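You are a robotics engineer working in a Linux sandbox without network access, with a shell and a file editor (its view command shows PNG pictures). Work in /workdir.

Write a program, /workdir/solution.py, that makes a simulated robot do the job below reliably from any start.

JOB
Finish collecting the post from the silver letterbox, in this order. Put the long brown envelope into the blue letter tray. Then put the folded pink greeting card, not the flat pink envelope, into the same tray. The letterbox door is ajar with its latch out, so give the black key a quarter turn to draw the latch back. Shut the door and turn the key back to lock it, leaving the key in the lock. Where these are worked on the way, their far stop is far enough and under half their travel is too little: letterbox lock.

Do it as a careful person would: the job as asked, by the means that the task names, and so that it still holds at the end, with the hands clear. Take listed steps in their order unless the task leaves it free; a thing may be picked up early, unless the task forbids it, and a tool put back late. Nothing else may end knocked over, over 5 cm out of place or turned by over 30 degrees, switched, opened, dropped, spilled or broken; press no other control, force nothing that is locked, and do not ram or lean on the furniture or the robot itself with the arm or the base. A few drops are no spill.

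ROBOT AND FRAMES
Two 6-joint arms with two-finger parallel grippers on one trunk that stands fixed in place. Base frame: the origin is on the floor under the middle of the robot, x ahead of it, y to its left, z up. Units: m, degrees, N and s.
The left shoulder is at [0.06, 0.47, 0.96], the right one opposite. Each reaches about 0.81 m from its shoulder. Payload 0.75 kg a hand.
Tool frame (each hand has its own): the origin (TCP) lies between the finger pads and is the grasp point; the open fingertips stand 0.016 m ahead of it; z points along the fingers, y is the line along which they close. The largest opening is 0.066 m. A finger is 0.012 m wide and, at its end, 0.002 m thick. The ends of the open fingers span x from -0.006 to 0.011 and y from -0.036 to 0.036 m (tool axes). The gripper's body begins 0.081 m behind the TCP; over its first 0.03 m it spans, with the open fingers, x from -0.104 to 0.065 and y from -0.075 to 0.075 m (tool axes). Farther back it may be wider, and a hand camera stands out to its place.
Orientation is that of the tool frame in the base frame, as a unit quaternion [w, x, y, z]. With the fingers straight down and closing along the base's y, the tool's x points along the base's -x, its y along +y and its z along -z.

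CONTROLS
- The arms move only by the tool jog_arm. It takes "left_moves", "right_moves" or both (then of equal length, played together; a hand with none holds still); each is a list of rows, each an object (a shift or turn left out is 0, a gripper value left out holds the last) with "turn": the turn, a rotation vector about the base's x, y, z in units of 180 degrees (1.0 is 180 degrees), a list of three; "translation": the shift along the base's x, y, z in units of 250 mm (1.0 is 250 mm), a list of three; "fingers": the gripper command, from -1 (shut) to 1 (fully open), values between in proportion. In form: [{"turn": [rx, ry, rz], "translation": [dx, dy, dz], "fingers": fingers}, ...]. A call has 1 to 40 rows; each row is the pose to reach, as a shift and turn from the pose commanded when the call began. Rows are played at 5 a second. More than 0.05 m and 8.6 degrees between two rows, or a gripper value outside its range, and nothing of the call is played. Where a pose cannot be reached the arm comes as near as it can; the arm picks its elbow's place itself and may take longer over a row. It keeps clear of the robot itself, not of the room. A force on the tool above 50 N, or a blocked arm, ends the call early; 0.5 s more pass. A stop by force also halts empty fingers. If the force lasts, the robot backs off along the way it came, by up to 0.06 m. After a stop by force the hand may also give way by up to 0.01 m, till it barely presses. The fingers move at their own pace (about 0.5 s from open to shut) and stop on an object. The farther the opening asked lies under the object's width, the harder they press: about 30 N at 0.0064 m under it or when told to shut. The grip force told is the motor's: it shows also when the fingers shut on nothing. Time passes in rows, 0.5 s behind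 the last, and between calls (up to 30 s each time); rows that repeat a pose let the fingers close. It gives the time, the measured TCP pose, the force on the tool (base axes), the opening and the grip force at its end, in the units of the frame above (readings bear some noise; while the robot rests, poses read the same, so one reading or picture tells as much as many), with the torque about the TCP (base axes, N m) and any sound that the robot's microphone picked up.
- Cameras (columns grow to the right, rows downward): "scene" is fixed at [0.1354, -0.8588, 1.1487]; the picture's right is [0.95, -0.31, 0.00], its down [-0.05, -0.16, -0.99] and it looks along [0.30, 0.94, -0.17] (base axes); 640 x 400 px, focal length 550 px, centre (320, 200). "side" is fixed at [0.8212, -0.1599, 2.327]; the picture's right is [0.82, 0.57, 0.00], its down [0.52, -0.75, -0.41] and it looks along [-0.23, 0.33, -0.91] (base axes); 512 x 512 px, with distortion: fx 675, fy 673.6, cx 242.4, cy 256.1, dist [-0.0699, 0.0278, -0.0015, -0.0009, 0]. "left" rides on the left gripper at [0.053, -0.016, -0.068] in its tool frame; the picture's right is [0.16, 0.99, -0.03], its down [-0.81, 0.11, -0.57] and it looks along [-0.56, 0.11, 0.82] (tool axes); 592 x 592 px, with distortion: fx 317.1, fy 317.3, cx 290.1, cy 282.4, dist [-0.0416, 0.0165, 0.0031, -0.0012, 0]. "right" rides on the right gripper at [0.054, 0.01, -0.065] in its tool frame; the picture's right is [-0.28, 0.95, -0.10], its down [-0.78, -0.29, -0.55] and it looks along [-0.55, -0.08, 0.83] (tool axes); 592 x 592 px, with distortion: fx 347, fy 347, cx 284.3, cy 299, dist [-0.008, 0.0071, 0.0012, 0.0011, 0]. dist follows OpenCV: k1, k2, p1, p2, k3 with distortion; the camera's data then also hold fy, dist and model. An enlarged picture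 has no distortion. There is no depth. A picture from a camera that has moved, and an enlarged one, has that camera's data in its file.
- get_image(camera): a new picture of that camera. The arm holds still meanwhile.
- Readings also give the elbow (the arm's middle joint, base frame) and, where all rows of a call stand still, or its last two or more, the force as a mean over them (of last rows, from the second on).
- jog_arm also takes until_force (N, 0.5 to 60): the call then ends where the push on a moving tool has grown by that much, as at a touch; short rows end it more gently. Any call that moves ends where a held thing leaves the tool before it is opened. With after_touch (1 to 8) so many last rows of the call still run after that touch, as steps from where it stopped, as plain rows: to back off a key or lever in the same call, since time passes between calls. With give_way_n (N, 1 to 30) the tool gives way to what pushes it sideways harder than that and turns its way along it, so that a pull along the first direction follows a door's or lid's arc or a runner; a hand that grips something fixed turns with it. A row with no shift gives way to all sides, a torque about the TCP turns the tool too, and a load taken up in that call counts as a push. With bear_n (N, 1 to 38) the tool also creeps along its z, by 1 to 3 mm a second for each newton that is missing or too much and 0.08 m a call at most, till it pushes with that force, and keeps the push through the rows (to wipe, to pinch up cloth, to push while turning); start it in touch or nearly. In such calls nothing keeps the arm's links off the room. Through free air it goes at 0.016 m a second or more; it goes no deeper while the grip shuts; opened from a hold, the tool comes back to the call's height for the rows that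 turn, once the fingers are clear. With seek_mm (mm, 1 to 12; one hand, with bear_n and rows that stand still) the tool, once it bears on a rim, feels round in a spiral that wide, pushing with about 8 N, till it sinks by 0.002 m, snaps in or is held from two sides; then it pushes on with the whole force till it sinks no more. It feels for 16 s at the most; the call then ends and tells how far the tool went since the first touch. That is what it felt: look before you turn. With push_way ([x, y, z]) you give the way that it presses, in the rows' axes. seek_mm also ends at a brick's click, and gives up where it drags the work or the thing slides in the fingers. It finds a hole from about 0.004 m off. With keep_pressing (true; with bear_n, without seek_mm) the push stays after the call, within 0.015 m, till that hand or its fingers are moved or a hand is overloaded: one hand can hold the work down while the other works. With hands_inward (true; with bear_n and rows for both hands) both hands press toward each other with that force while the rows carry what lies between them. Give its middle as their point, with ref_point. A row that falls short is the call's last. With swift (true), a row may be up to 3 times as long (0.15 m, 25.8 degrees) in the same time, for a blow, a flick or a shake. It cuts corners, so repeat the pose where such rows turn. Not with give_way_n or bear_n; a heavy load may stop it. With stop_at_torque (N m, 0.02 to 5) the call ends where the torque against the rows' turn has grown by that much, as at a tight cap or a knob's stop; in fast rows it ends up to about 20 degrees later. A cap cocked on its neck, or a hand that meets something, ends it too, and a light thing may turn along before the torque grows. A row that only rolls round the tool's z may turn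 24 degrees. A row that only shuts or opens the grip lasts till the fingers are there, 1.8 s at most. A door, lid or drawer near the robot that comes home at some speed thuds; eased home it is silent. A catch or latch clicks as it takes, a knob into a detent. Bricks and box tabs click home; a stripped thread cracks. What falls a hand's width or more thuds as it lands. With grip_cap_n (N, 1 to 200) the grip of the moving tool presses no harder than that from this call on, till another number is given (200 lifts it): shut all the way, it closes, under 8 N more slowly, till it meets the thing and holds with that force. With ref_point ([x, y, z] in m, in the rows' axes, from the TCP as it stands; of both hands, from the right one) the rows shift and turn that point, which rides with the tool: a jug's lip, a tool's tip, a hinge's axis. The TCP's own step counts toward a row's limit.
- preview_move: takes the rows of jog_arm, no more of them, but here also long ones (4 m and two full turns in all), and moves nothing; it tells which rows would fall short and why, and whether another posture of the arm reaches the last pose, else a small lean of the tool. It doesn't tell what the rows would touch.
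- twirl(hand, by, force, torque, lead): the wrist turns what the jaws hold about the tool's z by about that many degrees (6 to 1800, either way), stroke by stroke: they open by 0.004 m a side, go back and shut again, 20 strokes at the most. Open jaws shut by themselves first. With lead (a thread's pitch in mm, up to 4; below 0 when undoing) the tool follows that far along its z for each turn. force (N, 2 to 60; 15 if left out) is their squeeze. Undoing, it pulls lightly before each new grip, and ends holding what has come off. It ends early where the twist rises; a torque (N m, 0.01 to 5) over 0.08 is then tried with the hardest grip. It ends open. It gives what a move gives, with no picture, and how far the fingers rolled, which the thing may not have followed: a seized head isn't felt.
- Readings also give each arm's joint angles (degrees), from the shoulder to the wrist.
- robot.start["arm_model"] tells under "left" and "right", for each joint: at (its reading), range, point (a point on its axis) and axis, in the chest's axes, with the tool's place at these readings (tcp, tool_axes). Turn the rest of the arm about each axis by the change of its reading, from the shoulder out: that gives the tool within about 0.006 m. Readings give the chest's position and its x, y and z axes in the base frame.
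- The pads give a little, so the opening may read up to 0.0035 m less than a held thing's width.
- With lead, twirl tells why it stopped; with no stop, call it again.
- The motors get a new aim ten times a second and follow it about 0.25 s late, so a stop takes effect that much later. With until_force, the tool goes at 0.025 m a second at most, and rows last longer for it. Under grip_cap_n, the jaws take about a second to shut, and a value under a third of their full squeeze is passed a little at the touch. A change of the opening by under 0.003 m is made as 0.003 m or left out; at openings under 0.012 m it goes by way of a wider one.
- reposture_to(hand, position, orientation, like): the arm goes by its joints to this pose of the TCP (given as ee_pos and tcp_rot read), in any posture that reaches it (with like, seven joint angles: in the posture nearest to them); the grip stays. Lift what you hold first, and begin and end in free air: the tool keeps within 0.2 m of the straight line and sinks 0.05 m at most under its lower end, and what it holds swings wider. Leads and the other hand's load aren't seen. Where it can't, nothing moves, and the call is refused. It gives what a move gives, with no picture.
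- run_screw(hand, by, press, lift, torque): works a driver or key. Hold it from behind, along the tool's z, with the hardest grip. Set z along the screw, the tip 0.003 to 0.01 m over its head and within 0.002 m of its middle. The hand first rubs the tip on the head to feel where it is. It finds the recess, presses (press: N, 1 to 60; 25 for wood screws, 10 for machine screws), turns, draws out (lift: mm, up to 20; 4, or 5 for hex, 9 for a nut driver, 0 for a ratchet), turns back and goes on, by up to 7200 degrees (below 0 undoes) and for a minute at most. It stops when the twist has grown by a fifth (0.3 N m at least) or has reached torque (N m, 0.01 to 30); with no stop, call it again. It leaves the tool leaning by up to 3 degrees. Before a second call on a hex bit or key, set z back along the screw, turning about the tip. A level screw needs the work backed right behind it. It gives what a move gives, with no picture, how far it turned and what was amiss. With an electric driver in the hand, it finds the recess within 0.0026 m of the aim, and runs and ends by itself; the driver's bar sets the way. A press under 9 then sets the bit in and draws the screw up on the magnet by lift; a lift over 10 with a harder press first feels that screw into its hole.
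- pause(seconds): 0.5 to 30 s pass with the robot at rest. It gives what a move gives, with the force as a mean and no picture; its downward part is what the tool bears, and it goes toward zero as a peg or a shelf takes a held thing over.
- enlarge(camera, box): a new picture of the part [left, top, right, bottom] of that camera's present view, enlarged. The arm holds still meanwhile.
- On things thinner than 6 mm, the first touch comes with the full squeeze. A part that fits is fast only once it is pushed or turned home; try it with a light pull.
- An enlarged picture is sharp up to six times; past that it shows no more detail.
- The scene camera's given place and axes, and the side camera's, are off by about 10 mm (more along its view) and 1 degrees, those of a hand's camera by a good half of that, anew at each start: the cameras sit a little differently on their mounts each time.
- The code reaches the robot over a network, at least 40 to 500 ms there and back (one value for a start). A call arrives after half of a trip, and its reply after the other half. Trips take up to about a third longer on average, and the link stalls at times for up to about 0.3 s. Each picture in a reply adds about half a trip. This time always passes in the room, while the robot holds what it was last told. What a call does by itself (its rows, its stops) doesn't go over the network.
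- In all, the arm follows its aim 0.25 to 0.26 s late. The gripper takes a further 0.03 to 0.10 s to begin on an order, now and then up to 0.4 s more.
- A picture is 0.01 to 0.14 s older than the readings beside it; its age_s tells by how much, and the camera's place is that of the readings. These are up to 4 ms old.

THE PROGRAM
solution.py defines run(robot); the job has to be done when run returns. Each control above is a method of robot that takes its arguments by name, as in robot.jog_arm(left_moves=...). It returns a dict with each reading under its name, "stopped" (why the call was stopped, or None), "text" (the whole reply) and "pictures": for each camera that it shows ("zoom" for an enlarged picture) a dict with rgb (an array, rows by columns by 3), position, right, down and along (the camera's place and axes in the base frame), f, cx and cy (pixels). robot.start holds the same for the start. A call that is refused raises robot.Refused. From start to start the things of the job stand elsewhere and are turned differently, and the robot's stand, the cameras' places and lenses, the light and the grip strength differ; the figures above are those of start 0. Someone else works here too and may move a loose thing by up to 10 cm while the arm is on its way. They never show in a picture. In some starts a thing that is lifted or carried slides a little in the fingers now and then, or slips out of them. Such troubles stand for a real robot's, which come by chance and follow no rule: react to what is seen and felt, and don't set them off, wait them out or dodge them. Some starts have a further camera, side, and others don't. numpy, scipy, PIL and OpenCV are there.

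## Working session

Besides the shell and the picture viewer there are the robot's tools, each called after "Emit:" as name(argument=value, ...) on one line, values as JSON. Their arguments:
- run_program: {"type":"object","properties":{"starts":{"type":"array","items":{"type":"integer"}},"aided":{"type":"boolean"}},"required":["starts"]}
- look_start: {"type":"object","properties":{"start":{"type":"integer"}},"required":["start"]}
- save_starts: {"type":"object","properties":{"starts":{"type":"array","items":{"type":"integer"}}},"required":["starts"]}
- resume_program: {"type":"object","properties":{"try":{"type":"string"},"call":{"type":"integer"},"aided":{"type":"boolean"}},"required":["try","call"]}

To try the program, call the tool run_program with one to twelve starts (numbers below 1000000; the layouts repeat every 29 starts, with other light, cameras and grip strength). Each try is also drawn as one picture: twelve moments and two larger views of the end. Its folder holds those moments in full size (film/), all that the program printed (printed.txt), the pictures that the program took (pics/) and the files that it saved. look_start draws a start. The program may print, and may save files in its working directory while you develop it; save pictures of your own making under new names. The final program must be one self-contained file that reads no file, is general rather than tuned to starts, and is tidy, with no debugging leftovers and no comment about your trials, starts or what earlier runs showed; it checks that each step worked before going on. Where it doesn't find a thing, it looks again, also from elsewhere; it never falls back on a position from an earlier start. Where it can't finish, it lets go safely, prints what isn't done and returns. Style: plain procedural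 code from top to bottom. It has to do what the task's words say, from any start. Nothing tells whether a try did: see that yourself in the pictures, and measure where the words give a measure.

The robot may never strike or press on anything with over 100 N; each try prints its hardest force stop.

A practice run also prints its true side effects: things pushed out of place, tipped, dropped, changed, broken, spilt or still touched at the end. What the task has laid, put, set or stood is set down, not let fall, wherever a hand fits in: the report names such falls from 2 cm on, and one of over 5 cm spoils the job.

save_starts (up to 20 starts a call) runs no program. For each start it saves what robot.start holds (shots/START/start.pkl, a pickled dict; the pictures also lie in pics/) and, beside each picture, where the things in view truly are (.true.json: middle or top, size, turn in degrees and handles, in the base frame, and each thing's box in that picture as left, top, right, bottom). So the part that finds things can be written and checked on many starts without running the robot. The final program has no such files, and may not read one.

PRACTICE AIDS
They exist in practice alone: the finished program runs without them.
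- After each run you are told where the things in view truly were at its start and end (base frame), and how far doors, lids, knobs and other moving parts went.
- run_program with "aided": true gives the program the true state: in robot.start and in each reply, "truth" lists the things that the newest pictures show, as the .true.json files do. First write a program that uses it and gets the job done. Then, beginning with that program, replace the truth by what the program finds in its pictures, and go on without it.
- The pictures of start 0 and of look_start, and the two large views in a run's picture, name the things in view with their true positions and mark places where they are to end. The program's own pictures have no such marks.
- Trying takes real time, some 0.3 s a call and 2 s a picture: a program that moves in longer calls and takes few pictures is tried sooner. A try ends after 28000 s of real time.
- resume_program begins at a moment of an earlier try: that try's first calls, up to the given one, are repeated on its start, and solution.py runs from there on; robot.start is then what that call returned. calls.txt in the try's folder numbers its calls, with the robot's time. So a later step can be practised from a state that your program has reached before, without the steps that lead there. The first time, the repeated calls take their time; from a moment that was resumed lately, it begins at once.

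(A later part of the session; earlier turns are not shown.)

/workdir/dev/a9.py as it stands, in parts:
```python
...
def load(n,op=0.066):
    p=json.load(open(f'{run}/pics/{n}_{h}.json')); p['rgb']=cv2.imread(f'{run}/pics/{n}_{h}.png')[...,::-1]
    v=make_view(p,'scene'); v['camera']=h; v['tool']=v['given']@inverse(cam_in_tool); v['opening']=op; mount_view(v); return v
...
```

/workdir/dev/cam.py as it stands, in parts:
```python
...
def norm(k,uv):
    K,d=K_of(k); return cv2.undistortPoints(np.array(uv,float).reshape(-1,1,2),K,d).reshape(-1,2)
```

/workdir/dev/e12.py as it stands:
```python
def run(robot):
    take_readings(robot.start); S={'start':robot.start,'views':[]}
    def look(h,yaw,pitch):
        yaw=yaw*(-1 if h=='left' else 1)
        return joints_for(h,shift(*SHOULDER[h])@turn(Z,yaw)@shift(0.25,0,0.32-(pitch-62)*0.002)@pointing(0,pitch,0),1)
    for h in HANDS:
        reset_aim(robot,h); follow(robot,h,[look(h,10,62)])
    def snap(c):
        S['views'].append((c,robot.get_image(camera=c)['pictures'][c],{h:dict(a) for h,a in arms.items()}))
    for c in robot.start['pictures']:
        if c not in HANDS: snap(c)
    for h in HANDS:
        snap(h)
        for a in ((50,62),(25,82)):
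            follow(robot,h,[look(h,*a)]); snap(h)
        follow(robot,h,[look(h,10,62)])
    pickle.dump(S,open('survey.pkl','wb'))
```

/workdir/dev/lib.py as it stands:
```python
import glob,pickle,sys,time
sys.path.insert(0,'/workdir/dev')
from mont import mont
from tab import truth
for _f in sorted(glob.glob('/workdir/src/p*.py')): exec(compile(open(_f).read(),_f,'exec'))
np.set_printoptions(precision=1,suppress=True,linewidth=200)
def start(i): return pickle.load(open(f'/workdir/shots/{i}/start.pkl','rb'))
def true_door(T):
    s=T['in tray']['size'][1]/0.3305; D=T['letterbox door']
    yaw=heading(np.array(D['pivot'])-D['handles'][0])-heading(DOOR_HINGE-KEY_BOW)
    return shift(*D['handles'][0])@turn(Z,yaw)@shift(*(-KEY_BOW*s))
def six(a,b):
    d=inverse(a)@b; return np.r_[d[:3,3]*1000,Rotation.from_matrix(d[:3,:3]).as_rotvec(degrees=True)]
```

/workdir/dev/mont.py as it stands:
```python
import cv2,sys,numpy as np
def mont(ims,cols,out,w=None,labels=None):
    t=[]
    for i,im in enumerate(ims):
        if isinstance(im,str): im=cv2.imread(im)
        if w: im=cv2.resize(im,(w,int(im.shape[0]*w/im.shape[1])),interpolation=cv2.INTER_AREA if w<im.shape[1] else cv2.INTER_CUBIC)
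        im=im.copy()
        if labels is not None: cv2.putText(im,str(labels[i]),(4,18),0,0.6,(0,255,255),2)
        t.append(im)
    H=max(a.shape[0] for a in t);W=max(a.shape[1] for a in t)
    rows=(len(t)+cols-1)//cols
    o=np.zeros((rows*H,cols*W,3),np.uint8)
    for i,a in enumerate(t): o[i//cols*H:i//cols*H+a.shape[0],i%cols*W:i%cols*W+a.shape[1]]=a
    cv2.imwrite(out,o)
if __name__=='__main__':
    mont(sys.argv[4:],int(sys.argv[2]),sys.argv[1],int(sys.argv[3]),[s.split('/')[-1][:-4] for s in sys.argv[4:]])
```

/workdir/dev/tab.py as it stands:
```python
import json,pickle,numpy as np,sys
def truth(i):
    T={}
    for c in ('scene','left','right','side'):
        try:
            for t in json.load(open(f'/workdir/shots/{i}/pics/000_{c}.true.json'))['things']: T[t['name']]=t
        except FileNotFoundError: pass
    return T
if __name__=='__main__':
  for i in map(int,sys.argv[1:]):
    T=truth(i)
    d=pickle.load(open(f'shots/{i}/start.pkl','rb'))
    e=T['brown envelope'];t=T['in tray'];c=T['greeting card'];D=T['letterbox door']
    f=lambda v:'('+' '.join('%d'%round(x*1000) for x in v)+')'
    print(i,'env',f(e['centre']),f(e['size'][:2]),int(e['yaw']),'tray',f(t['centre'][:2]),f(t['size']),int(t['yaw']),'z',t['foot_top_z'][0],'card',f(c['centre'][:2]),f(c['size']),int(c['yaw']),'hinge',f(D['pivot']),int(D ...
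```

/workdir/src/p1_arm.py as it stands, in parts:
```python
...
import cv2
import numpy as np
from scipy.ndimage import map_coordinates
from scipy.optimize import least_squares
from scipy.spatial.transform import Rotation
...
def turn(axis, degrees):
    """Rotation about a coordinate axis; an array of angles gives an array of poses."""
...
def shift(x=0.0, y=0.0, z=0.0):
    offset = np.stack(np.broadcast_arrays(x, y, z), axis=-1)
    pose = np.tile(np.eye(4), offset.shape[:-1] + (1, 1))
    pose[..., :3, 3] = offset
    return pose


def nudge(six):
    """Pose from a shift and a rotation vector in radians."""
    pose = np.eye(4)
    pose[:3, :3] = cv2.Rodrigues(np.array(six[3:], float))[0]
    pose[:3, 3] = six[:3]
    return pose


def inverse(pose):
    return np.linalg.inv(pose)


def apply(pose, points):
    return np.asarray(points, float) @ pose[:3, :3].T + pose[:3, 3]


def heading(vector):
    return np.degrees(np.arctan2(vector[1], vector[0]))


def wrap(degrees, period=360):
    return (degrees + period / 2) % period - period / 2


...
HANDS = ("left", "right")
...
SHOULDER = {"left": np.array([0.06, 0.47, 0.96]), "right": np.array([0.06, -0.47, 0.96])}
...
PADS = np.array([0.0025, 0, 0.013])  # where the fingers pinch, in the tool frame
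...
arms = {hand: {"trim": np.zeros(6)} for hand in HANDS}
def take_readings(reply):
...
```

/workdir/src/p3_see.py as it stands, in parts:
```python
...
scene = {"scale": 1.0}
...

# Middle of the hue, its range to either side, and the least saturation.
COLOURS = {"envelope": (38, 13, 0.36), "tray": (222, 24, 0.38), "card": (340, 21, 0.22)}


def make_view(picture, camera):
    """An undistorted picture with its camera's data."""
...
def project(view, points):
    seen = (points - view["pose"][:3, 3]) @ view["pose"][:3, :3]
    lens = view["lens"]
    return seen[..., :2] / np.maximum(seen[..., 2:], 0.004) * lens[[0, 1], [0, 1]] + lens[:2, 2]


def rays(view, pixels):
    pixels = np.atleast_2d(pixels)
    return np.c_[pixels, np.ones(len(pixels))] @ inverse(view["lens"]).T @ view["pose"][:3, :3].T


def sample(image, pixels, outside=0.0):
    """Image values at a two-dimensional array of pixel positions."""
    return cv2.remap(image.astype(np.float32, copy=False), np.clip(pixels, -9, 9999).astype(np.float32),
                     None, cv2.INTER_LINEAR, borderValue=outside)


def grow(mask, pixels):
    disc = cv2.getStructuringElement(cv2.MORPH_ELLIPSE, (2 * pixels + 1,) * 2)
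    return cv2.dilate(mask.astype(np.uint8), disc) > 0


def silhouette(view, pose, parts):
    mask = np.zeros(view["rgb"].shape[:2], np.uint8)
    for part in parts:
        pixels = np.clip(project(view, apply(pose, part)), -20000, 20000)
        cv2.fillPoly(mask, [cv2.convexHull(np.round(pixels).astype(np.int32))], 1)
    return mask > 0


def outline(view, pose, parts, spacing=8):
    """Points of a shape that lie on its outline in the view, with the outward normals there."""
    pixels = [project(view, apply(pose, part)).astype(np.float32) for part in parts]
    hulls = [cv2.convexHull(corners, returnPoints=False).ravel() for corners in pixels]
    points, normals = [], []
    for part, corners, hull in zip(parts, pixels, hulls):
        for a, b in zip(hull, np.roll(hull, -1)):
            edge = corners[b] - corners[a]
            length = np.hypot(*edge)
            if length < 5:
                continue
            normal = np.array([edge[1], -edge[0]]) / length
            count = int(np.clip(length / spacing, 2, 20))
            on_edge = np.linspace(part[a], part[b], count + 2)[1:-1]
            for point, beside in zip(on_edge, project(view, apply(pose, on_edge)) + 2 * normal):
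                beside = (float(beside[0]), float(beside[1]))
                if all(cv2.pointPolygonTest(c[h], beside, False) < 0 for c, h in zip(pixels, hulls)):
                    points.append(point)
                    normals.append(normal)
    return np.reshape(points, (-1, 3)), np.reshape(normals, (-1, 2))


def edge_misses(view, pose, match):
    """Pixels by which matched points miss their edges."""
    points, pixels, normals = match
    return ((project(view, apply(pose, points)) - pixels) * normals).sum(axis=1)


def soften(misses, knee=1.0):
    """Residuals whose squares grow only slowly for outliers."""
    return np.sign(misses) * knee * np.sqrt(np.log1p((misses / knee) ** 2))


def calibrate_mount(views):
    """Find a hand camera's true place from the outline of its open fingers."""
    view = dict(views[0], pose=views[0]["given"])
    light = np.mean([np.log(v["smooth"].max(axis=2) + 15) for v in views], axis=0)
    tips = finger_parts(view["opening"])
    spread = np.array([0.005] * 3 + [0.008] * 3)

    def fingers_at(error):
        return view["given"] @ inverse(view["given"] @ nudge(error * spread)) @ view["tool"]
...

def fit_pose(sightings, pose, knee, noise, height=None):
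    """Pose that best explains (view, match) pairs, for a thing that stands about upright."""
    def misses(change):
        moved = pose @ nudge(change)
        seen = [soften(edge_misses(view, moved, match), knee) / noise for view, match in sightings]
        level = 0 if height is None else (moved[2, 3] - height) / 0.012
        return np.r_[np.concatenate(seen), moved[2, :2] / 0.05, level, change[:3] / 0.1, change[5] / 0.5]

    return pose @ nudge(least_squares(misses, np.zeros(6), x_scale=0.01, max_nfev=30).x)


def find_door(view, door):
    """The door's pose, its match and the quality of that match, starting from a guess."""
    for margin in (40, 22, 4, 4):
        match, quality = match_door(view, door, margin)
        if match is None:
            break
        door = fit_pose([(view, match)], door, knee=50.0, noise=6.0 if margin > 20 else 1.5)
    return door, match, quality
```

```bash
cd /workdir
cat > dev/a11.py <<'E'
from lib import *
ims=[];lab=[]
for i in map(int,sys.argv[1:]):
    S=pickle.load(open(f'runs/014_start{i}/survey.pkl','rb'))
    for c,p,a in S['views']: ims.append(np.ascontiguousarray(p['rgb'][...,::-1])); lab.append(f'{i}{c}')
mont(ims,8,'tmp/m.png',245,lab)
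E
python3 dev/a11.py 0 3 6 15 22
```

```text
(no output)
```

View /workdir/tmp/m.png

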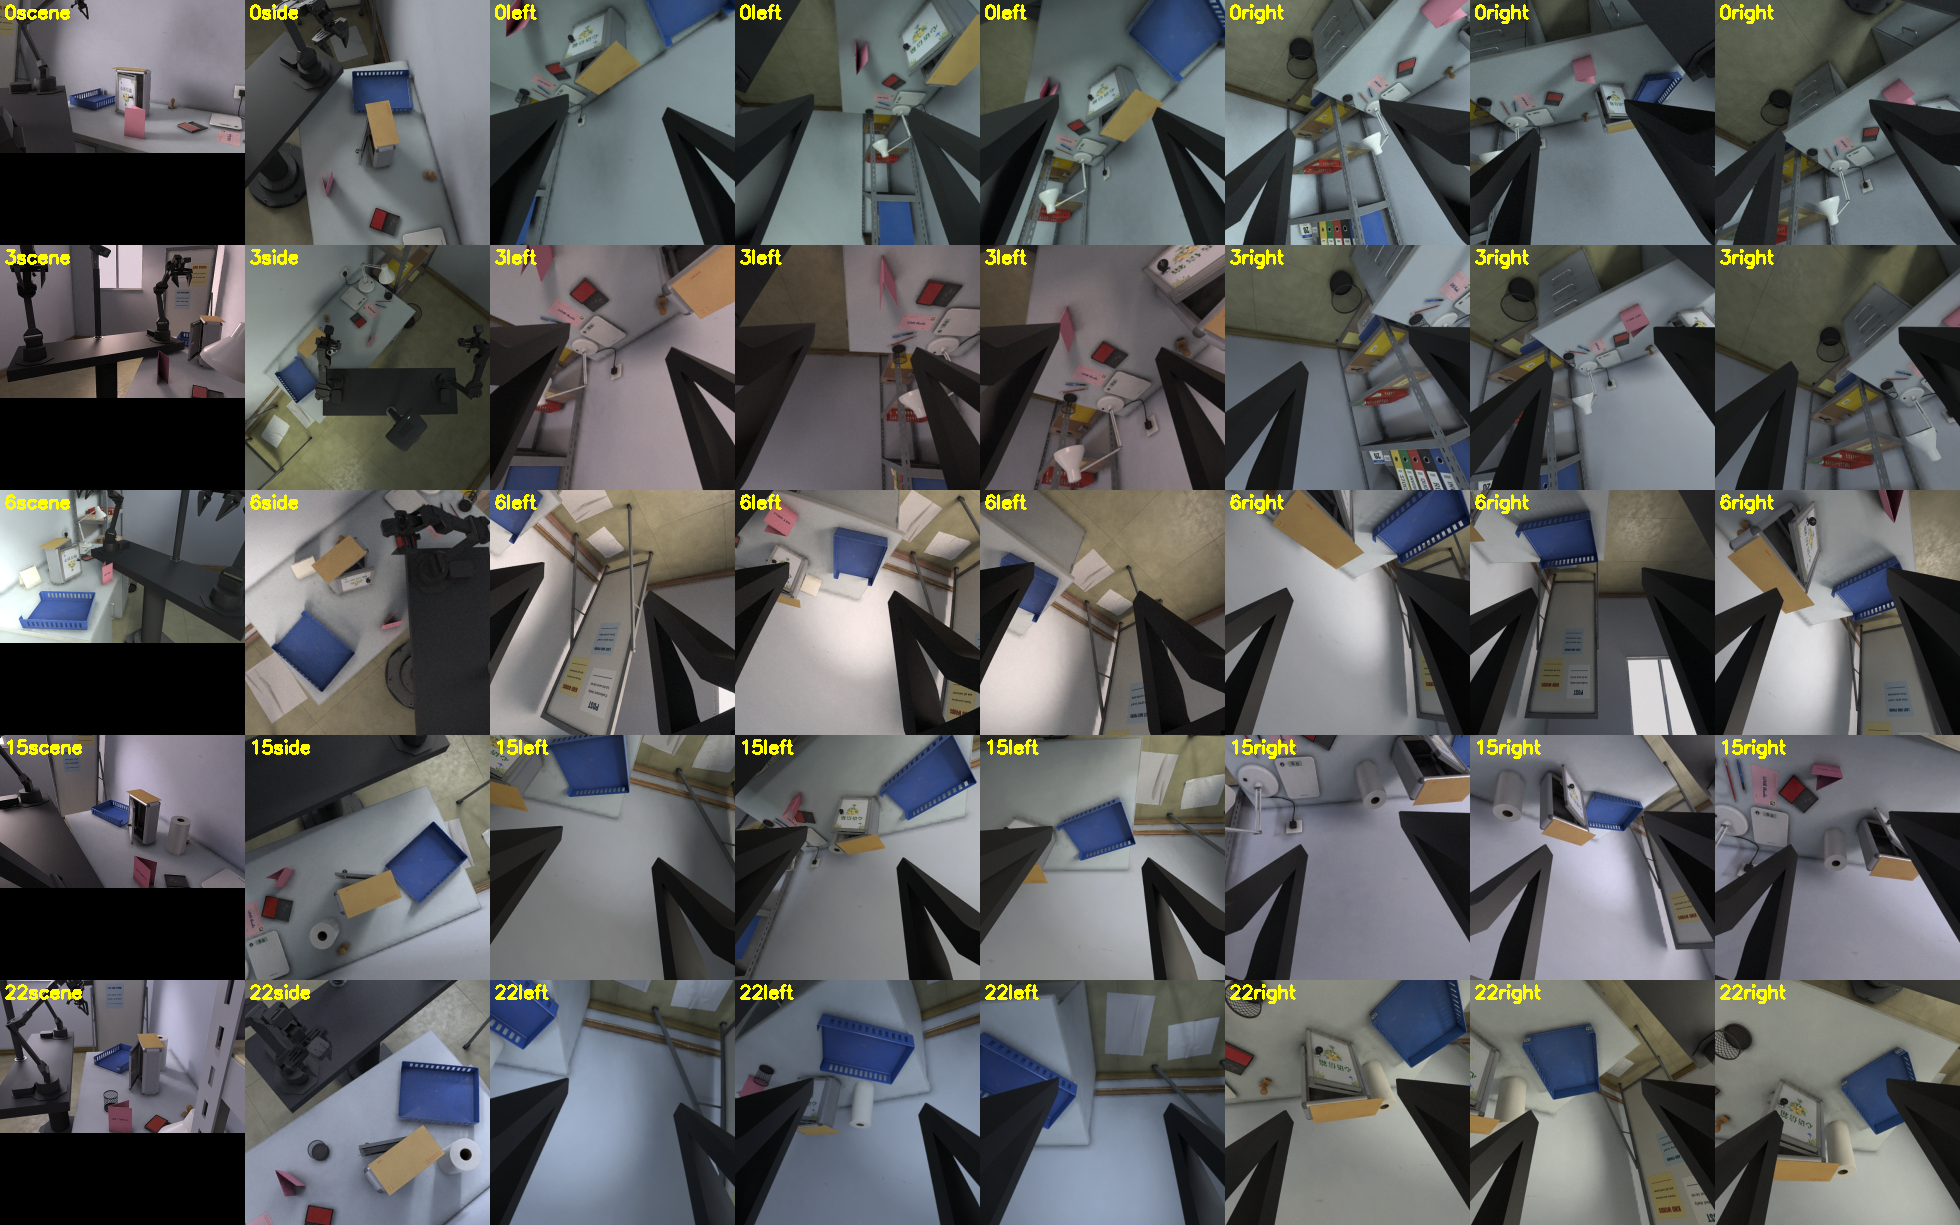

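```bash
cd /workdir && cat >> dev/lib.py <<'E'
def true_world(i):
    T=truth(i%29); s=T['in tray']['size'][1]/0.3305; W={}
    door=true_door(T); byaw=heading(door[:3,0])+25
    e=T['brown envelope']; W['envelope']=shift(*e['centre'])@turn(Z,byaw+wrap(e['yaw']+90-byaw,180))
    desk=T['in tray']['centre'][2]-T['in tray']['size'][2]/2
    t=T['in tray']; W['tray']=shift(*t['centre'][:2],desk)@turn(Z,t['yaw']-90)
    c=T['greeting card']; W['card']=shift(*c['centre'][:2],desk)@turn(Z,c['yaw'])
    W['door']=door
    return W,s,desk
def survey_views(i,run='014'):
    S=pickle.load(open(f'/workdir/runs/{run}_start{i}/survey.pkl','rb')); V=[]
    for h in HANDS: mounts[h]=np.eye(4)
    take_readings(S['start'])
    for h in HANDS: V.append(make_view(S['start']['pictures'][h],h))
    for c,p,a in S['views']:
        for h in HANDS: arms[h].update(a[h])
        V.append(make_view(p,c))
    return V
def draw(im,v,pose,parts,col):
    for c in cv2.findContours(silhouette(v,pose,parts).astype(np.uint8),cv2.RETR_LIST,1)[0]: cv2.polylines(im,[c],True,col)
def bgr(v): return np.ascontiguousarray(v['rgb'][...,::-1])
E
cat > dev/a12.py <<'E'
from lib import *
def balanced(view):
    rgb=view['smooth']; white=np.ones(3)
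    px=rgb[::4,::4][~view['blind'][::4,::4]]; px=px[px.min(1)>40]
    for tol in (0.32,0.15):
        b=px/white; sel=b.min(1)>(1-tol)*b.max(1)
        white=np.median(px[sel]/px[sel].mean(1,keepdims=True),axis=0)
    return cv2.cvtColor(np.float32(rgb/white),cv2.COLOR_RGB2HSV),white
R={n:[] for n in SHAPES}; Wh=[]
for i in range(40):
    S=start(i); take_readings(S); W,s,desk=true_world(i)
    for c,p in S['pictures'].items():
        v=make_view(p,c); hsv,w=balanced(v); Wh.append(w)
        for n in SHAPES:
            m=silhouette(v,W[n],[s*q for q in SHAPES[n]])&~v['blind']&(np.abs(wrap(hsv[...,0]-COLOURS[n][0]))<30)&(hsv[...,1]>0.2)
            m=~grow(~m,2)
            if m.sum()>150: R[n].append([*np.percentile(wrap(hsv[m][:,0]-COLOURS[n][0])+COLOURS[n][0],[10,50,90]),*np.percentile(hsv[m][:,1]*100,[10,50,90]),np.percentile(hsv[m][:,2],10)])
for n in R: print(n,len(R[n])); print(np.percentile(R[n],[0,3,10,50,90,97,100],axis=0))
print(np.percentile(Wh,[0,3,50,97,100],axis=0)*100)
E
python3 dev/a12.py
```

```text
envelope 133
[[ 29.3  31.2  31.7  39.6  40.1  40.5 102.4]
 [ 31.3  32.   32.6  41.1  42.7  43.3 119.4]
 [ 32.5  33.3  33.9  43.1  44.1  44.7 126. ]
 [ 35.6  36.2  36.8  47.7  48.4  48.9 150.1]
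 [ 38.6  39.4  39.9  51.7  52.9  53.7 178.7]
 [ 39.7  40.5  40.9  53.9  54.6  55.4 194.4]
 [ 40.8  41.7  42.2  56.1  56.8  57.3 215.4]]
tray 134
[[216.  217.8 218.9  25.9  39.8  48.2  30.7]
 [217.8 219.2 220.3  32.   44.3  50.3  42.3]
 [218.5 220.2 221.6  40.   47.5  52.4  50.1]
 [222.2 223.5 224.8  46.7  52.4  58.4  68.6]
 [225.2 226.4 227.7  51.8  57.3  64.8  86.5]
 [226.3 227.6 228.9  53.9  59.2  67.7 107.4]
 [227.3 228.6 230.1  60.6  62.5  76.8 127.8]]
card 117
[[335.  336.6 337.5  27.3  34.8  36.1   9.9]
 [337.7 338.7 339.7  33.6  36.5  38.   18.5]
 [339.9 340.9 342.5  35.2  38.1  39.6  30.6]
 [344.9 346.7 348.4  39.1  41.9  45.2  69.4]
 [351.1 352.5 354.1  43.6  50.1  59.3 115.9]
 [352.5 354.5 356.   47.6  55.5  65.5 153.5]
 [355.9 357.1 359.3  54.4  62.4  74.2 177.3]]
[[ 82.   95.1  79.6]
 [ 90.   96.   86.6]
 [ 97.5 100.5 101.6]
 [110.7 106.7 110.5]
 [113.6 110.4 116.3]]
```

```bash
cd /workdir && python3 - <<'E'
s=open('src/p3_see.py').read()
s=s.replace('''
# Middle of the hue, its range to either side, and the least saturation.
COLOURS = {"envelope": (38, 13, 0.36), "tray": (222, 24, 0.38), "card": (340, 21, 0.22)}
''','')
i=s.index('def outline('); j=s.index('def edge_misses')
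s=s[:i]+'''def outline(view, pose, parts, spacing):
    """Points of a shape that lie on its outline in the view, with the outward normals there."""
    points, normals, hulls = [], [], []
    for part in parts:
        pixels = project(view, apply(pose, part))
        hull = cv2.convexHull(pixels.astype(np.float32), returnPoints=False).ravel()
        after = np.roll(hull, -1)
        edges = pixels[after] - pixels[hull]
        lengths = np.hypot(*edges.T) + 1e-9
        outward = edges[:, ::-1] * [1, -1] / lengths[:, None]
        hulls.append((outward, (outward * pixels[hull]).sum(axis=1)))
        counts = np.clip(lengths / spacing, 1, 150).astype(int)
        edge = np.repeat(range(len(hull)), counts)
        along = np.concatenate([(np.arange(count) + 0.5) / count for count in counts])[:, None]
        points.append(part[hull[edge]] * (1 - along) + part[after[edge]] * along)
        normals.append(outward[edge])
    points, normals = np.vstack(points), np.vstack(normals)
    beside = project(view, apply(pose, points)) + normals
    free = np.all([(beside @ outward.T > limits).any(axis=1) for outward, limits in hulls], axis=0)
    return points[free], normals[free]


'''+s[j:]
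i=s.index('def fit_pose('); j=s.index('def find_door')
s=s[:i]+s[j:]
s=s.replace("door = fit_pose([(view, match)], door, knee","door = fit_pose(view, match, door, knee")
i=s.index('def calibrate_mount')
s=s[:i]+'''def fit_pose(view, match, pose, knee, noise, height=None, steps=5):
    """Pose that best explains a match, for a thing that stands about upright.

    height, if given, is the expected height of the pose and how far off that may be.
    """
    points, pixels, normals = match
    for _ in range(steps):
        placed = apply(pose, points)
        misses = edge_misses(view, pose, match)
        moved = project(view, placed + 1e-5 * np.eye(3)[:, None])
        slopes = (((moved - pixels) * normals).sum(axis=2) - misses).T / 1e-5
        weights = 1 / np.sqrt(1 + (misses / knee) ** 2) / noise
        rows = [np.c_[slopes, np.cross(placed - pose[:3, 3], slopes), misses] * weights[:, None],
                np.eye(6, 7) / np.array([[0.1], [0.1], [0.1], [0.5], [0.5], [0.5]]),
                np.array([[0, 0, 0, 0, 1, 0, pose[0, 2]], [0, 0, 0, -1, 0, 0, pose[1, 2]]]) / 0.04]
        if height:
            rows.append(np.array([0, 0, 1, 0, 0, 0, pose[2, 3] - height[0]]) / height[1])
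        rows = np.vstack(rows)
        change = -np.linalg.lstsq(rows[:, :6], rows[:, 6], rcond=None)[0]
        pose = shift(*pose[:3, 3]) @ nudge(change) @ shift(*-pose[:3, 3]) @ pose
    return pose


'''+s[i:]
open('src/p3_see.py','w').write(s)
E
cat > src/p4_things.py <<'E'


# ---------------------------------------------------------------- envelope, tray and card

# Middle of the hue, its range to either side, and the least saturation.
COLOURS = {"envelope": (36, 9, 0.33), "tray": (223, 16, 0.27), "card": (342, 17, 0.24)}


def parts_of(name):
    return [scene["scale"] * part for part in SHAPES[name]]


def true_colours(view):
    """Hue, saturation and value, with the cast of light and camera taken out."""
    if "hsv" not in view:
        greys = view["smooth"][::4, ::4].reshape(-1, 3) + 1
        greys = greys[greys.sum(axis=1) >= np.median(greys.sum(axis=1))]
        greys, white = greys / greys.mean(axis=1, keepdims=True), np.ones(3)
        for limit in (0.35, 0.15):
            tint = np.ptp(greys / white, axis=1)
            white = np.median(greys[tint <= max(limit, np.percentile(tint, 5))], axis=0)
        view["hsv"] = cv2.cvtColor(np.float32(view["smooth"] / white), cv2.COLOR_RGB2HSV)
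    return np.moveaxis(view["hsv"], 2, 0)


def colour_mask(view, name):
    hue, saturation, value = true_colours(view)
    middle, spread, least = COLOURS[name]
    mask = (np.abs(wrap(hue - middle)) < spread) & (saturation > least) & (saturation * value > 7)
    if name == "envelope":
        mask &= value > 0.8 * np.percentile(value, 75)
    mask = cv2.morphologyEx(np.uint8(mask & ~view["blind"]), cv2.MORPH_OPEN, np.ones((3, 3)))
    return cv2.morphologyEx(mask, cv2.MORPH_CLOSE, np.ones((5, 5)))


def patches(view, name):
    """The largest patches of a thing's colour, each as its middle and its free edge pixels."""
    contours = cv2.findContours(colour_mask(view, name), cv2.RETR_EXTERNAL, cv2.CHAIN_APPROX_NONE)[0]
    found = []
    for contour in sorted(contours, key=cv2.contourArea, reverse=True)[:3]:
        moments = cv2.moments(contour)
        if moments["m00"] < 80:
            break
        rim = contour[:, 0].astype(float)
        along = np.roll(rim, -3, axis=0) - np.roll(rim, 3, axis=0)
        across = (along[:, ::-1] * [-1, 1] / (np.hypot(*along.T)[:, None] + 1e-9))[:, None]
        lines = rim[:, None] + np.arange(-1.5, 2.6, 0.25)[:, None] * across
        contrast = sample(view["smooth"], lines + across) - sample(view["smooth"], lines - across)
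        edge = lines[range(len(rim)), np.linalg.norm(contrast, axis=2).argmax(axis=1)]
        edge = edge[sample(view["blind"], lines + across, 1.0).max(axis=1) == 0]
        if len(edge) > 30:
            found.append((np.array([moments["m10"], moments["m01"]]) / moments["m00"], edge))
    return found


def match_outline(view, name, pose, edge):
    """Pair a hundred or so edge pixels with the nearest points on a thing's outline."""
    points, normals = outline(view, pose, parts_of(name), 2 + len(edge) / 150)
    pixels = edge[::len(edge) // 120 + 1]
    nearest = cdist(pixels, project(view, apply(pose, points))).argmin(axis=1)
    return points[nearest], pixels, normals[nearest]


def outline_support(view, name, pose, edge, tolerance):
    """The share of a thing's outline that is in view, and how well it agrees with the edge there."""
    points, _ = outline(view, pose, parts_of(name), tolerance)
    pixels = project(view, apply(pose, points))
    visible = sample(view["blind"], pixels[None], 1.0)[0] == 0
    near = cdist(pixels[visible], edge[::2]) < tolerance
    return visible.mean(), near.any(axis=1).sum() / (visible.sum() + 1) * np.sqrt(near.any(axis=0).mean())


def sightings(view, name, height, guess=None):
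    """Fit a thing's shape to each patch of its colour; height is as in fit_pose."""
    corners = np.vstack(parts_of(name))
    yaws = range(0, 180, 45) if name == "envelope" else range(0, 360, 45 if name == "tray" else 30)
    found = []
    for middle, edge in patches(view, name):
        eye, ray = view["pose"][:3, 3], rays(view, middle)[0]
        depth = (height[0] + corners[:, 2].mean() - eye[2]) / min(ray[2], -1e-3)
        place = eye + ray * np.clip(depth, 0.08, 1.7) - [0, 0, corners[:, 2].mean()]
        poses = [shift(*place) @ turn(Z, yaw) for yaw in yaws]
        if guess is not None:
            if np.linalg.norm(place - guess[:3, 3]) > 0.3:
                continue
            poses.append(guess)
        size = np.ptp(edge, axis=0).max()
        fine = 1 + size / 300
        for knees, keep in (((0.2, 0.1, 0.06), 4), ((0.04, 0.03, 0.02, 0.01, 0, 0), 1)):
            for knee in np.maximum(np.array(knees) * size, 0.7 * fine):
                poses = [fit_pose(view, match_outline(view, name, pose, edge), pose, knee, 3 * knee, height, 2)
                         for pose in poses]
            support = [outline_support(view, name, pose, edge, max(knee / 2, 2 * fine)) for pose in poses]
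            score = [agreement * seen**0.3 - 0.01 * ((pose[2, 3] - height[0]) / height[1]) ** 2
                     for pose, (seen, agreement) in zip(poses, support)]
            best = np.argsort(score)[::-1][:keep]
            poses = [poses[i] for i in best]
        found.append({"view": view, "name": name, "edge": edge, "pose": poses[0], "score": score[best[0]]})
    return found
E
sed -i 's/^from scipy.ndimage import map_coordinates$//; s/^from scipy.optimize import least_squares$/from scipy.optimize import least_squares\nfrom scipy.spatial.distance import cdist/' src/p1_arm.py && python3 - <<'E'
s=open('/workdir/src/p1_arm.py').read().replace("import numpy as np\n\nfrom","import numpy as np\nfrom"); open('/workdir/src/p1_arm.py','w').write(s)
E
cat > dev/a13.py <<'E'
from lib import *
ims=[];lab=[]
for i in map(int,sys.argv[1:]):
    V=survey_views(i); W,s,desk=true_world(i); scene['scale']=1.03; t=time.time()
    for h in HANDS: calibrate_mount([v for v in V if v['camera']==h])
    t1=time.time()
    for v in V:
        im=bgr(v)
        for n in SHAPES:
            for f in sightings(v,n,(0.71+0.29*(n=='envelope'),0.06)):
                e=f['edge'].round().astype(int).clip(0,np.array(im.shape[1::-1])-1); im[e[:,1],e[:,0]]=(255,255,0)
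                draw(im,v,f['pose'],parts_of(n),(0,255,0) if f['score']>0.5 else (0,0,255))
                cv2.putText(im,'%.2f'%f['score'],tuple(e.mean(0).astype(int).tolist()),0,0.7,(255,255,255),2)
        ims.append(im); lab.append(f"{i}{v['camera']}")
    print(i,t1-t,time.time()-t1)
mont(ims,5,'tmp/m.png',390,lab)
E
python3 dev/a13.py 0 6
```

```text
0 1.0819058418273926 1.6812520027160645
6 1.2277727127075195 1.6229817867279053
```

View /workdir/tmp/m.png

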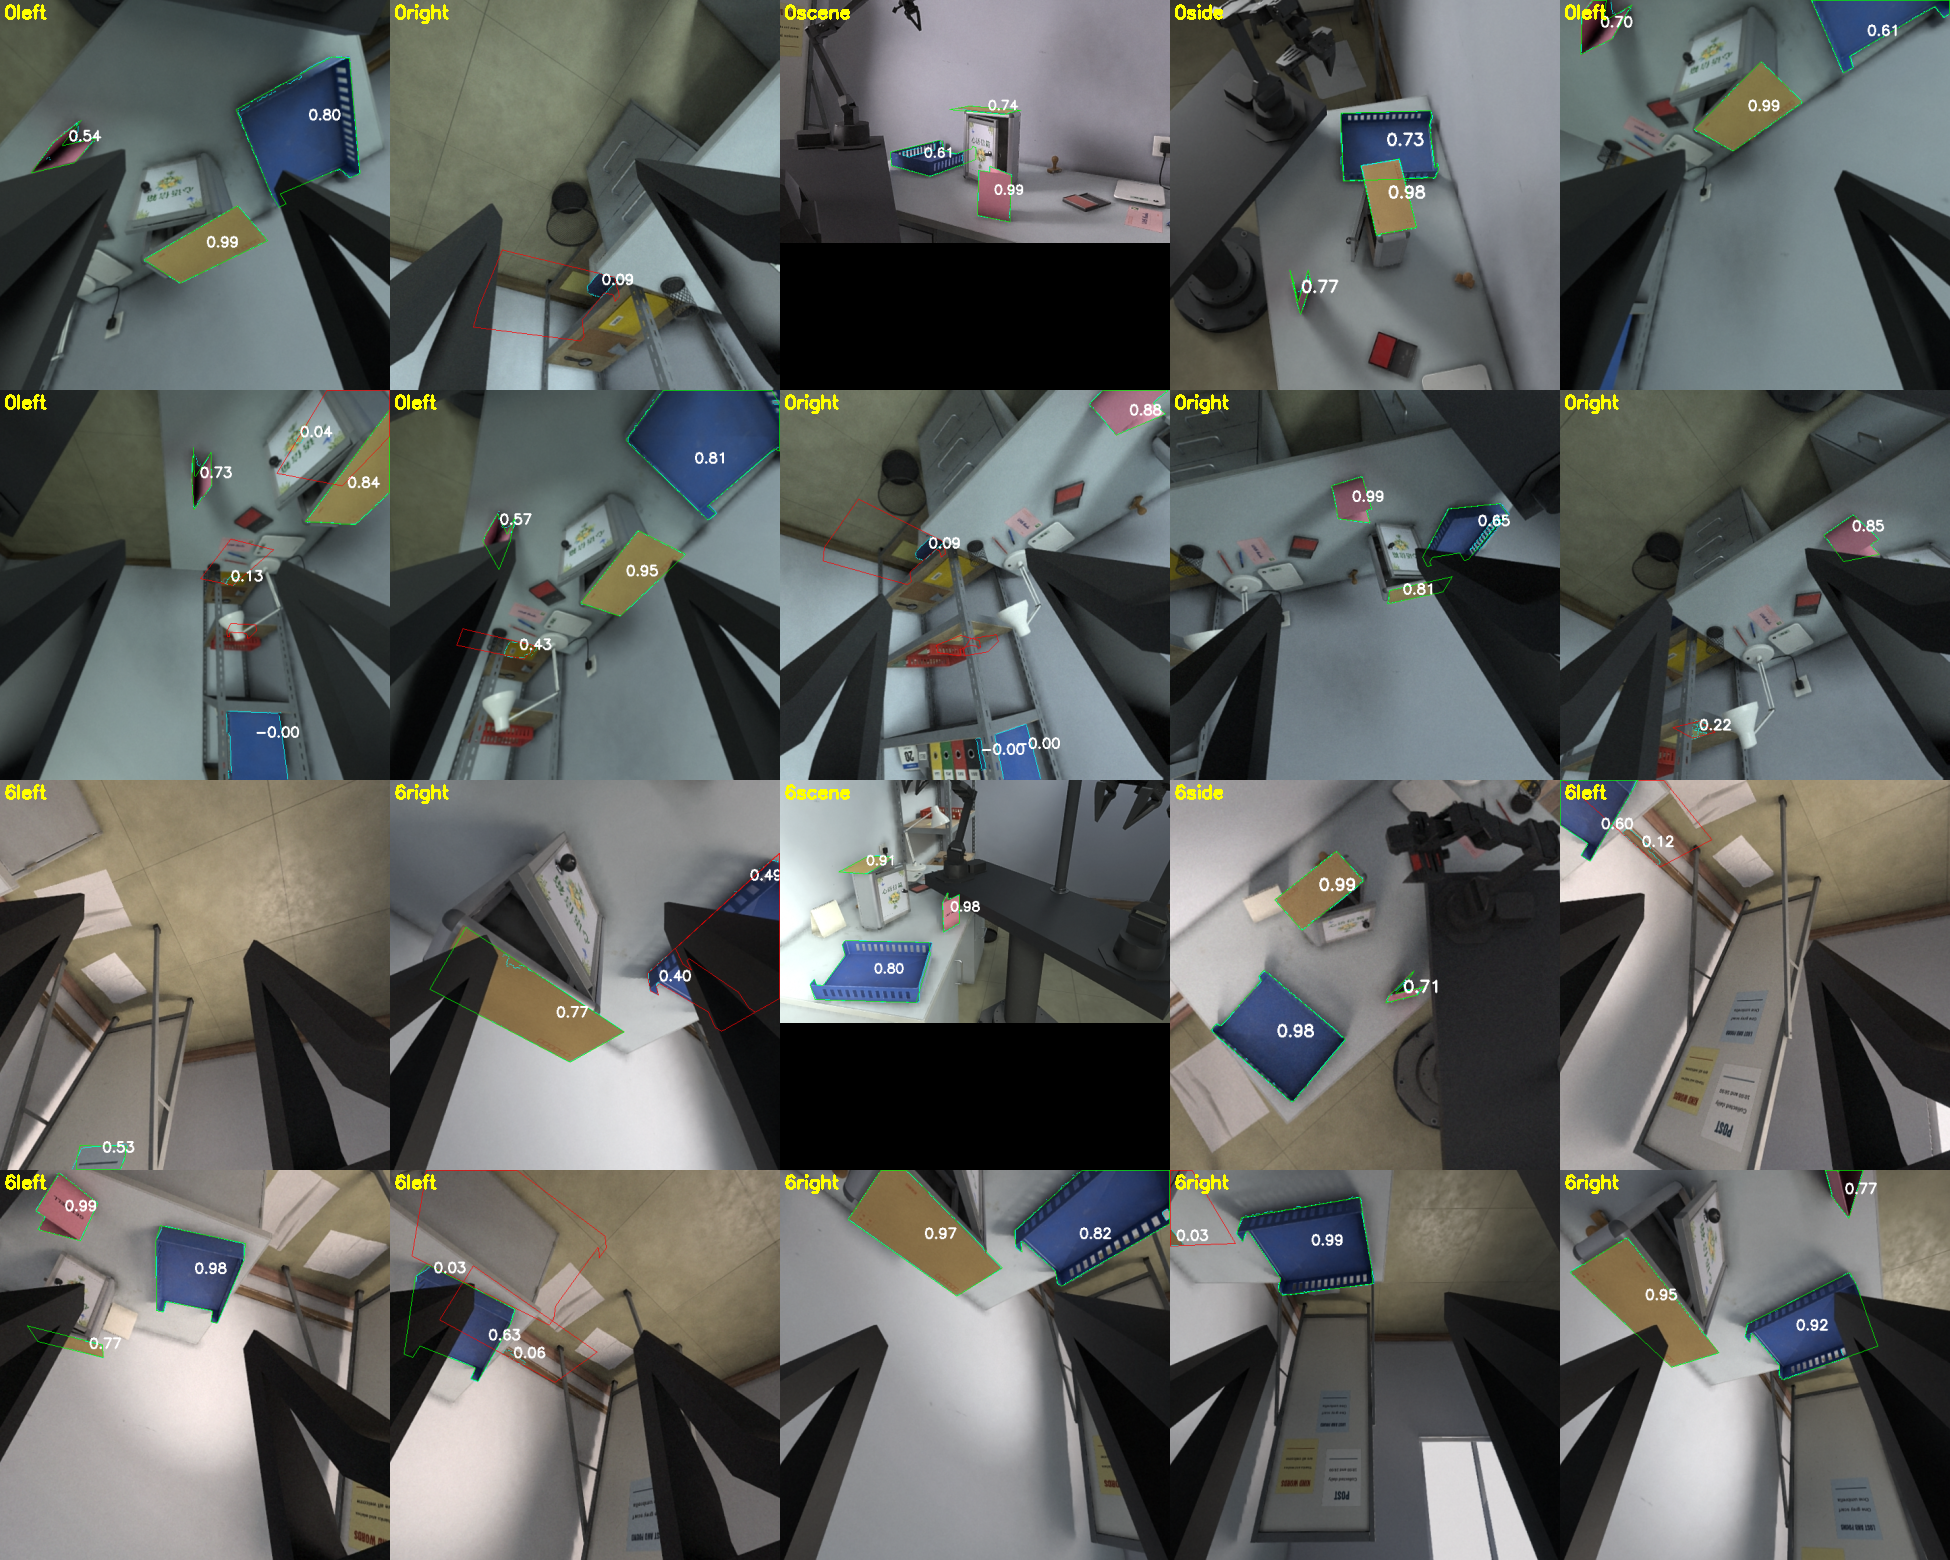

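```bash
cd /workdir && sed -i 's/(saturation \* value > 7)/(saturation * value > 5)/' src/p4_things.py && cat >> src/p4_things.py <<'E'


def consensus(found):
    """The sightings, best first, that agree on the place which has the most support."""
    def agree(a, b):
        reach = sum(np.linalg.norm(each["pose"][:3, 3] - each["view"]["pose"][:3, 3]) for each in (a, b))
        return np.linalg.norm(a["pose"][:3, 3] - b["pose"][:3, 3]) < 0.04 + 0.08 * reach

    found = [a for a in found if a["score"] > 0.55
             and min(np.linalg.norm(a["pose"][:3, 3] - SHOULDER[hand]) for hand in HANDS) < 1.0]
    groups = [[b for b in found if agree(a, b)] for a in found]
    group = max(groups, key=lambda group: sum(b["score"] ** 2 for b in group), default=[])
    return sorted(group, key=lambda a: -a["score"] - 0.1 * sum(
        b["score"] * (a["pose"][:3, 0] @ b["pose"][:3, 0] > 0.95) for b in group))


def adjust(groups):
    """Find the scale, the desk's height and the things' poses that fit all views together."""
    found = [each for group in groups.values() for each in group]
    views = list({id(each["view"]): each["view"] for each in found}.values())
    owners = [[view is each["view"] for view in views].index(True) for each in found]
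    spread = np.array([[0.012] * 3 + [0.04 if view["camera"] in HANDS else 0.015] * 3 for view in views])

    def unpack(values):
        scale, desk = values[:2]
        poses = {name: shift(x, y, desk + scale * BOX_HEIGHT * (name == "envelope")) @ turn(Z, np.degrees(yaw))
                 for name, (x, y, yaw) in zip(groups, values[2:11].reshape(3, 3))}
        errors = values[11:].reshape(-1, 6) * spread
        return scale, poses, [dict(view, pose=view["pose"] @ nudge(e)) for view, e in zip(views, errors)]

    def misses(values):
        scale, poses, moved = unpack(values)
        resize = np.diag([scale / scene["scale"]] * 3 + [1])
        seen = [edge_misses(moved[owner], poses[each["name"]] @ resize, match)
                for each, owner, match in zip(found, owners, matches)]
        return np.r_[soften(np.concatenate(seen), knee) / (2 + knee), values[11:]]

    firsts = [group[0]["pose"] for group in groups.values()]
    values = np.r_[scene["scale"], groups["tray"][0]["pose"][2, 3],
                   np.ravel([(*pose[:2, 3], np.arctan2(pose[1, 0], pose[0, 0])) for pose in firsts]),
                   np.zeros(6 * len(views))]
    for knee in (30, 10, 4, 1.5, 1):
        scene["scale"], poses, moved = unpack(values)
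        matches = []
        for each, owner in zip(found, owners):
            pose = poses[each["name"]].copy()
            if knee == 30:
                pose[:3, 3] = each["pose"][:3, 3]
            matches.append(match_outline(moved[owner], each["name"], pose, each["edge"]))
        fit = least_squares(misses, values, x_scale="jac", max_nfev=6)
        values = fit.x
    scene["scale"], poses, _ = unpack(values)
    scene.update(poses, desk=values[1])
    return np.sqrt(np.linalg.pinv(fit.jac.T @ fit.jac)[0, 0])
E
cat > dev/a14.py <<'E'
from lib import *
def test(i,V,tag):
    W,s,desk=true_world(i); scene['scale']=1.03; t=time.time()
    G={n:consensus([f for v in V for f in sightings(v,n,(0.71+0.29*(n=='envelope'),0.06))]) for n in SHAPES}
    if not all(G.values()): print(i,tag,'missing',[len(g) for g in G.values()]); return
    sd=adjust(G)
    print(i,tag,[len(g) for g in G.values()],'s%%: %.1f sd %.1f desk %.0f'%((scene['scale']/s-1)*100,sd*100,(scene['desk']-desk)*1000),*[np.r_[(scene[n]-W[n])[:2,3]*1000,wrap(heading(scene[n][:,0])-heading(W[n][:,0]))].round().astype(int) for n in SHAPES],'%.0fs'%(time.time()-t))
if sys.argv[1]=='s':
  for i in (0,1,2,3,6,8,12,15,16,19,22,28):
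    V=survey_views(i)
    for h in HANDS: calibrate_mount([v for v in V if v['camera']==h])
    test(i,V,'all'); test(i,[v for v in V if v['camera']!='side'],'noside')
E
python3 dev/a14.py s
```

```text
0 all [7, 6, 9] s%: 0.3 sd 0.9 desk -2 [3 3 0] [2 9 0] [-4 -4 15] 4s
0 noside [6, 5, 8] s%: 1.3 sd 1.1 desk -7 [ 7  4 -1] [ 7 16  0] [-2 -4 15] 3s
1 all [6, 9, 6] s%: -1.6 sd 0.9 desk 2 [-2 -1  0] [-3 -3  0] [-5 -9 15] 3s
1 noside [5, 8, 4] s%: -2.0 sd 1.2 desk 4 [-4 -2  0] [-3 -5 -1] [-6 -9 15] 3s
2 all [6, 1, 6] s%: -0.8 sd 1.0 desk 4 [ 0 -1  0] [-2 -2  0] [ 7 16 16] 3s
2 noside [5, 1, 5] s%: -0.8 sd 1.2 desk 4 [ 1 -1  0] [-1 -2  0] [ 7 16 16] 3s
3 all [4, 1, 7] s%: -0.2 sd 1.3 desk -6 [-4  5  2] [-2  7  2] [-8 -6 19] 3s
3 noside missing [3, 0, 6]
6 all [6, 8, 4] s%: -1.7 sd 0.8 desk 2 [1 5 0] [5 7 0] [12  4 16] 3s
6 noside [5, 7, 3] s%: -1.9 sd 1.0 desk 3 [-2  3 -1] [5 5 0] [12  4 15] 2s
8 all [8, 7, 5] s%: -0.9 sd 1.0 desk 1 [ -4  -2 180] [-4  2  0] [ 9  6 16] 4s
8 noside [7, 6, 4] s%: -1.3 sd 1.2 desk 3 [-6 -4 -1] [-7 -1 -1] [ 8  5 16] 3s
12 all [9, 7, 6] s%: -1.1 sd 0.8 desk 5 [-2  4  0] [-3  5  1] [10 -5 16] 3s
12 noside [8, 5, 6] s%: -0.4 sd 1.0 desk -2 [2 7 1] [-7 10  2] [15 -5 16] 3s
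15 all [10, 7, 5] s%: -1.4 sd 1.0 desk -2 [ 1 -3 -1] [ 3  0 -1] [-15   9  14] 4s
15 noside [9, 6, 4] s%: -1.0 sd 1.2 desk -5 [ 5 -6 -2] [ 8 -1 -1] [-15   7  14] 3s
16 all [6, 2, 6] s%: 0.2 sd 1.2 desk -5 [0 9 0] [-37 -31  90] [-14   6  16] 4s
16 noside [5, 2, 5] s%: 0.4 sd 1.7 desk -7 [ 1  9 -1] [-35 -29  90] [-15   5  16] 3s
19 all [10, 7, 8] s%: 0.2 sd 0.9 desk -3 [5 0 0] [8 6 0] [ 4  0 15] 4s
19 noside [9, 6, 7] s%: 0.3 sd 0.9 desk -4 [ 5 -1 -1] [9 5 0] [ 4 -1 15] 4s
22 all [6, 7, 4] s%: -1.0 sd 0.8 desk 1 [-2 -4 -1] [ 2 -2  0] [-7 -5 16] 3s
22 noside [5, 5, 3] s%: -0.2 sd 1.0 desk -2 [ 1 -5 -2] [6 1 0] [-7 -6 16] 2s
28 all [7, 7, 7] s%: -1.5 sd 1.0 desk 3 [ -2   2 179] [4 6 0] [-2 19 15] 3s
28 noside [6, 6, 6] s%: -1.8 sd 1.3 desk 5 [ -5   1 179] [4 3 0] [-2 18 15] 3s
```

```bash
cd /workdir
python3 - <<'E'
s=open('/workdir/dev/lib.py').read()
s=s.replace("W['card']=shift(*c['centre'][:2],desk)@turn(Z,c['yaw'])","W['card']=shift(*c['centre'][:2],desk)@turn(Z,c['yaw'])@shift(-0.0036*s,-0.0139*s)@turn(Z,15.5)")
open('/workdir/dev/lib.py','w').write(s)
E
sed -n '/card/,$p' dev/e6.py | tail -n 22; cat > dev/a15.py <<'E'
from lib import *
import json,collections
C=collections.defaultdict(list)
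for i in range(29):
    W,s,desk=true_world(i); T={}
    for f in glob.glob(f'shots/{i}/pics/*.true.json')+glob.glob(f'shots/{i+29}/pics/*.true.json'):
        J=json.load(open(f)); J=J if isinstance(J,list) else J.get('things',J)
        for t in J: T[t['name']]=t
    for n,t in T.items():
        if n not in('brown envelope','in tray','greeting card','black key') and 'letterbox' not in n: C[n].append((i,*(apply(inverse(W['envelope']),t['centre'])[:2]/s*1000).round().astype(int).tolist(),t.get('size')))
for n in C: print(n,C[n][0][3],[c[:3] for c in C[n]] if n in('kitchen roll','pen pot','desk calendar') or 'lamp' in n else (len(C[n]),np.min([c[1:3] for c in C[n]],0),np.max([c[1:3] for c in C[n]],0)))
E
python3 dev/a15.py
```

```text
    c=T['greeting card']; C=shift(*c['centre'][:2],c['foot_top_z'][1])@turn(Z,c['yaw'])
    G=C@shift(0,0,-0.012)@pointing(180-15,90,0)
    follow(robot,h,[joints_for(h,at(-0.13,0.35,65),1),joints_for(h,shift(z=0.2)@G,1),joints_for(h,shift(z=0.07)@G,1)],opening=0.066); pic(robot,h); print(arms[h]['joints'])
    r=glide(robot,h,G); show('in',h,r,'greeting card'); pic(robot,h)
    r=set_opening(robot,h,0); show('grip',h,r,'greeting card'); pic(robot,h)
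    r=glide(robot,h,shift(z=0.15)@G); show('lift',h,r,'greeting card'); zoom_at(robot,'scene',arms[h]['pose'][:3,3],0.4)
    hh=c['size'][2]-0.012
    def at(x,z,p): return TR@shift(x,0,z)@pointing(0,p,90)@shift(z=-hh)
    follow(robot,h,[joints_for(h,at(0.1,0.15,60),1)])
    r=glide(robot,h,[at(0.1,0.01,60),at(0.1,0.004,45)]); show('lay',h,r,'greeting card'); zoom_at(robot,'scene',TR[:3,3]+[0,0,0.1],0.4)
    r=set_opening(robot,h,0.066); show('open',h,r,'greeting card'); zoom_at(robot,'scene',TR[:3,3]+[0,0,0.1],0.4)
    r=glide(robot,h,[at(0.1,0.004,45)@shift(z=-0.06),at(0.05,0.2,60)]); show('away',h,r,'greeting card'); zoom_at(robot,'scene',TR[:3,3]+[0,0,0.1],0.4)
kitchen roll [0.106, 0.106, 0.204] [(27, 131, 92)]
```

```bash
cd /workdir && cat > dev/a16.py <<'E'
from lib import *
# orthophotos of the desk in the box frame, from the side camera
ims=[];lab=[]
for i in range(29):
    W,s,desk=true_world(i); S=start(i); v=make_view(S['pictures']['side'],'side')
    yy,xx=np.meshgrid(np.linspace(0.55,-0.85,350),np.linspace(0.35,-0.55,225))
    P=apply(W['envelope'],np.stack([xx*s,yy*s,0*xx-0.28*s],-1))
    im=np.uint8(sample(bgr(v),project(v,P)))
    for h in HANDS:
        p=apply(inverse(W['envelope']),SHOULDER[h])/s; cv2.circle(im,(int((0.55-p[1])*250),int((0.35-p[0])*250)),5,(0,255,0),-1)
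    ims.append(im); lab.append(str(i))
mont(ims,5,'tmp/m.png',380,lab)
E
python3 dev/a16.py
```

```text
(no output)
```

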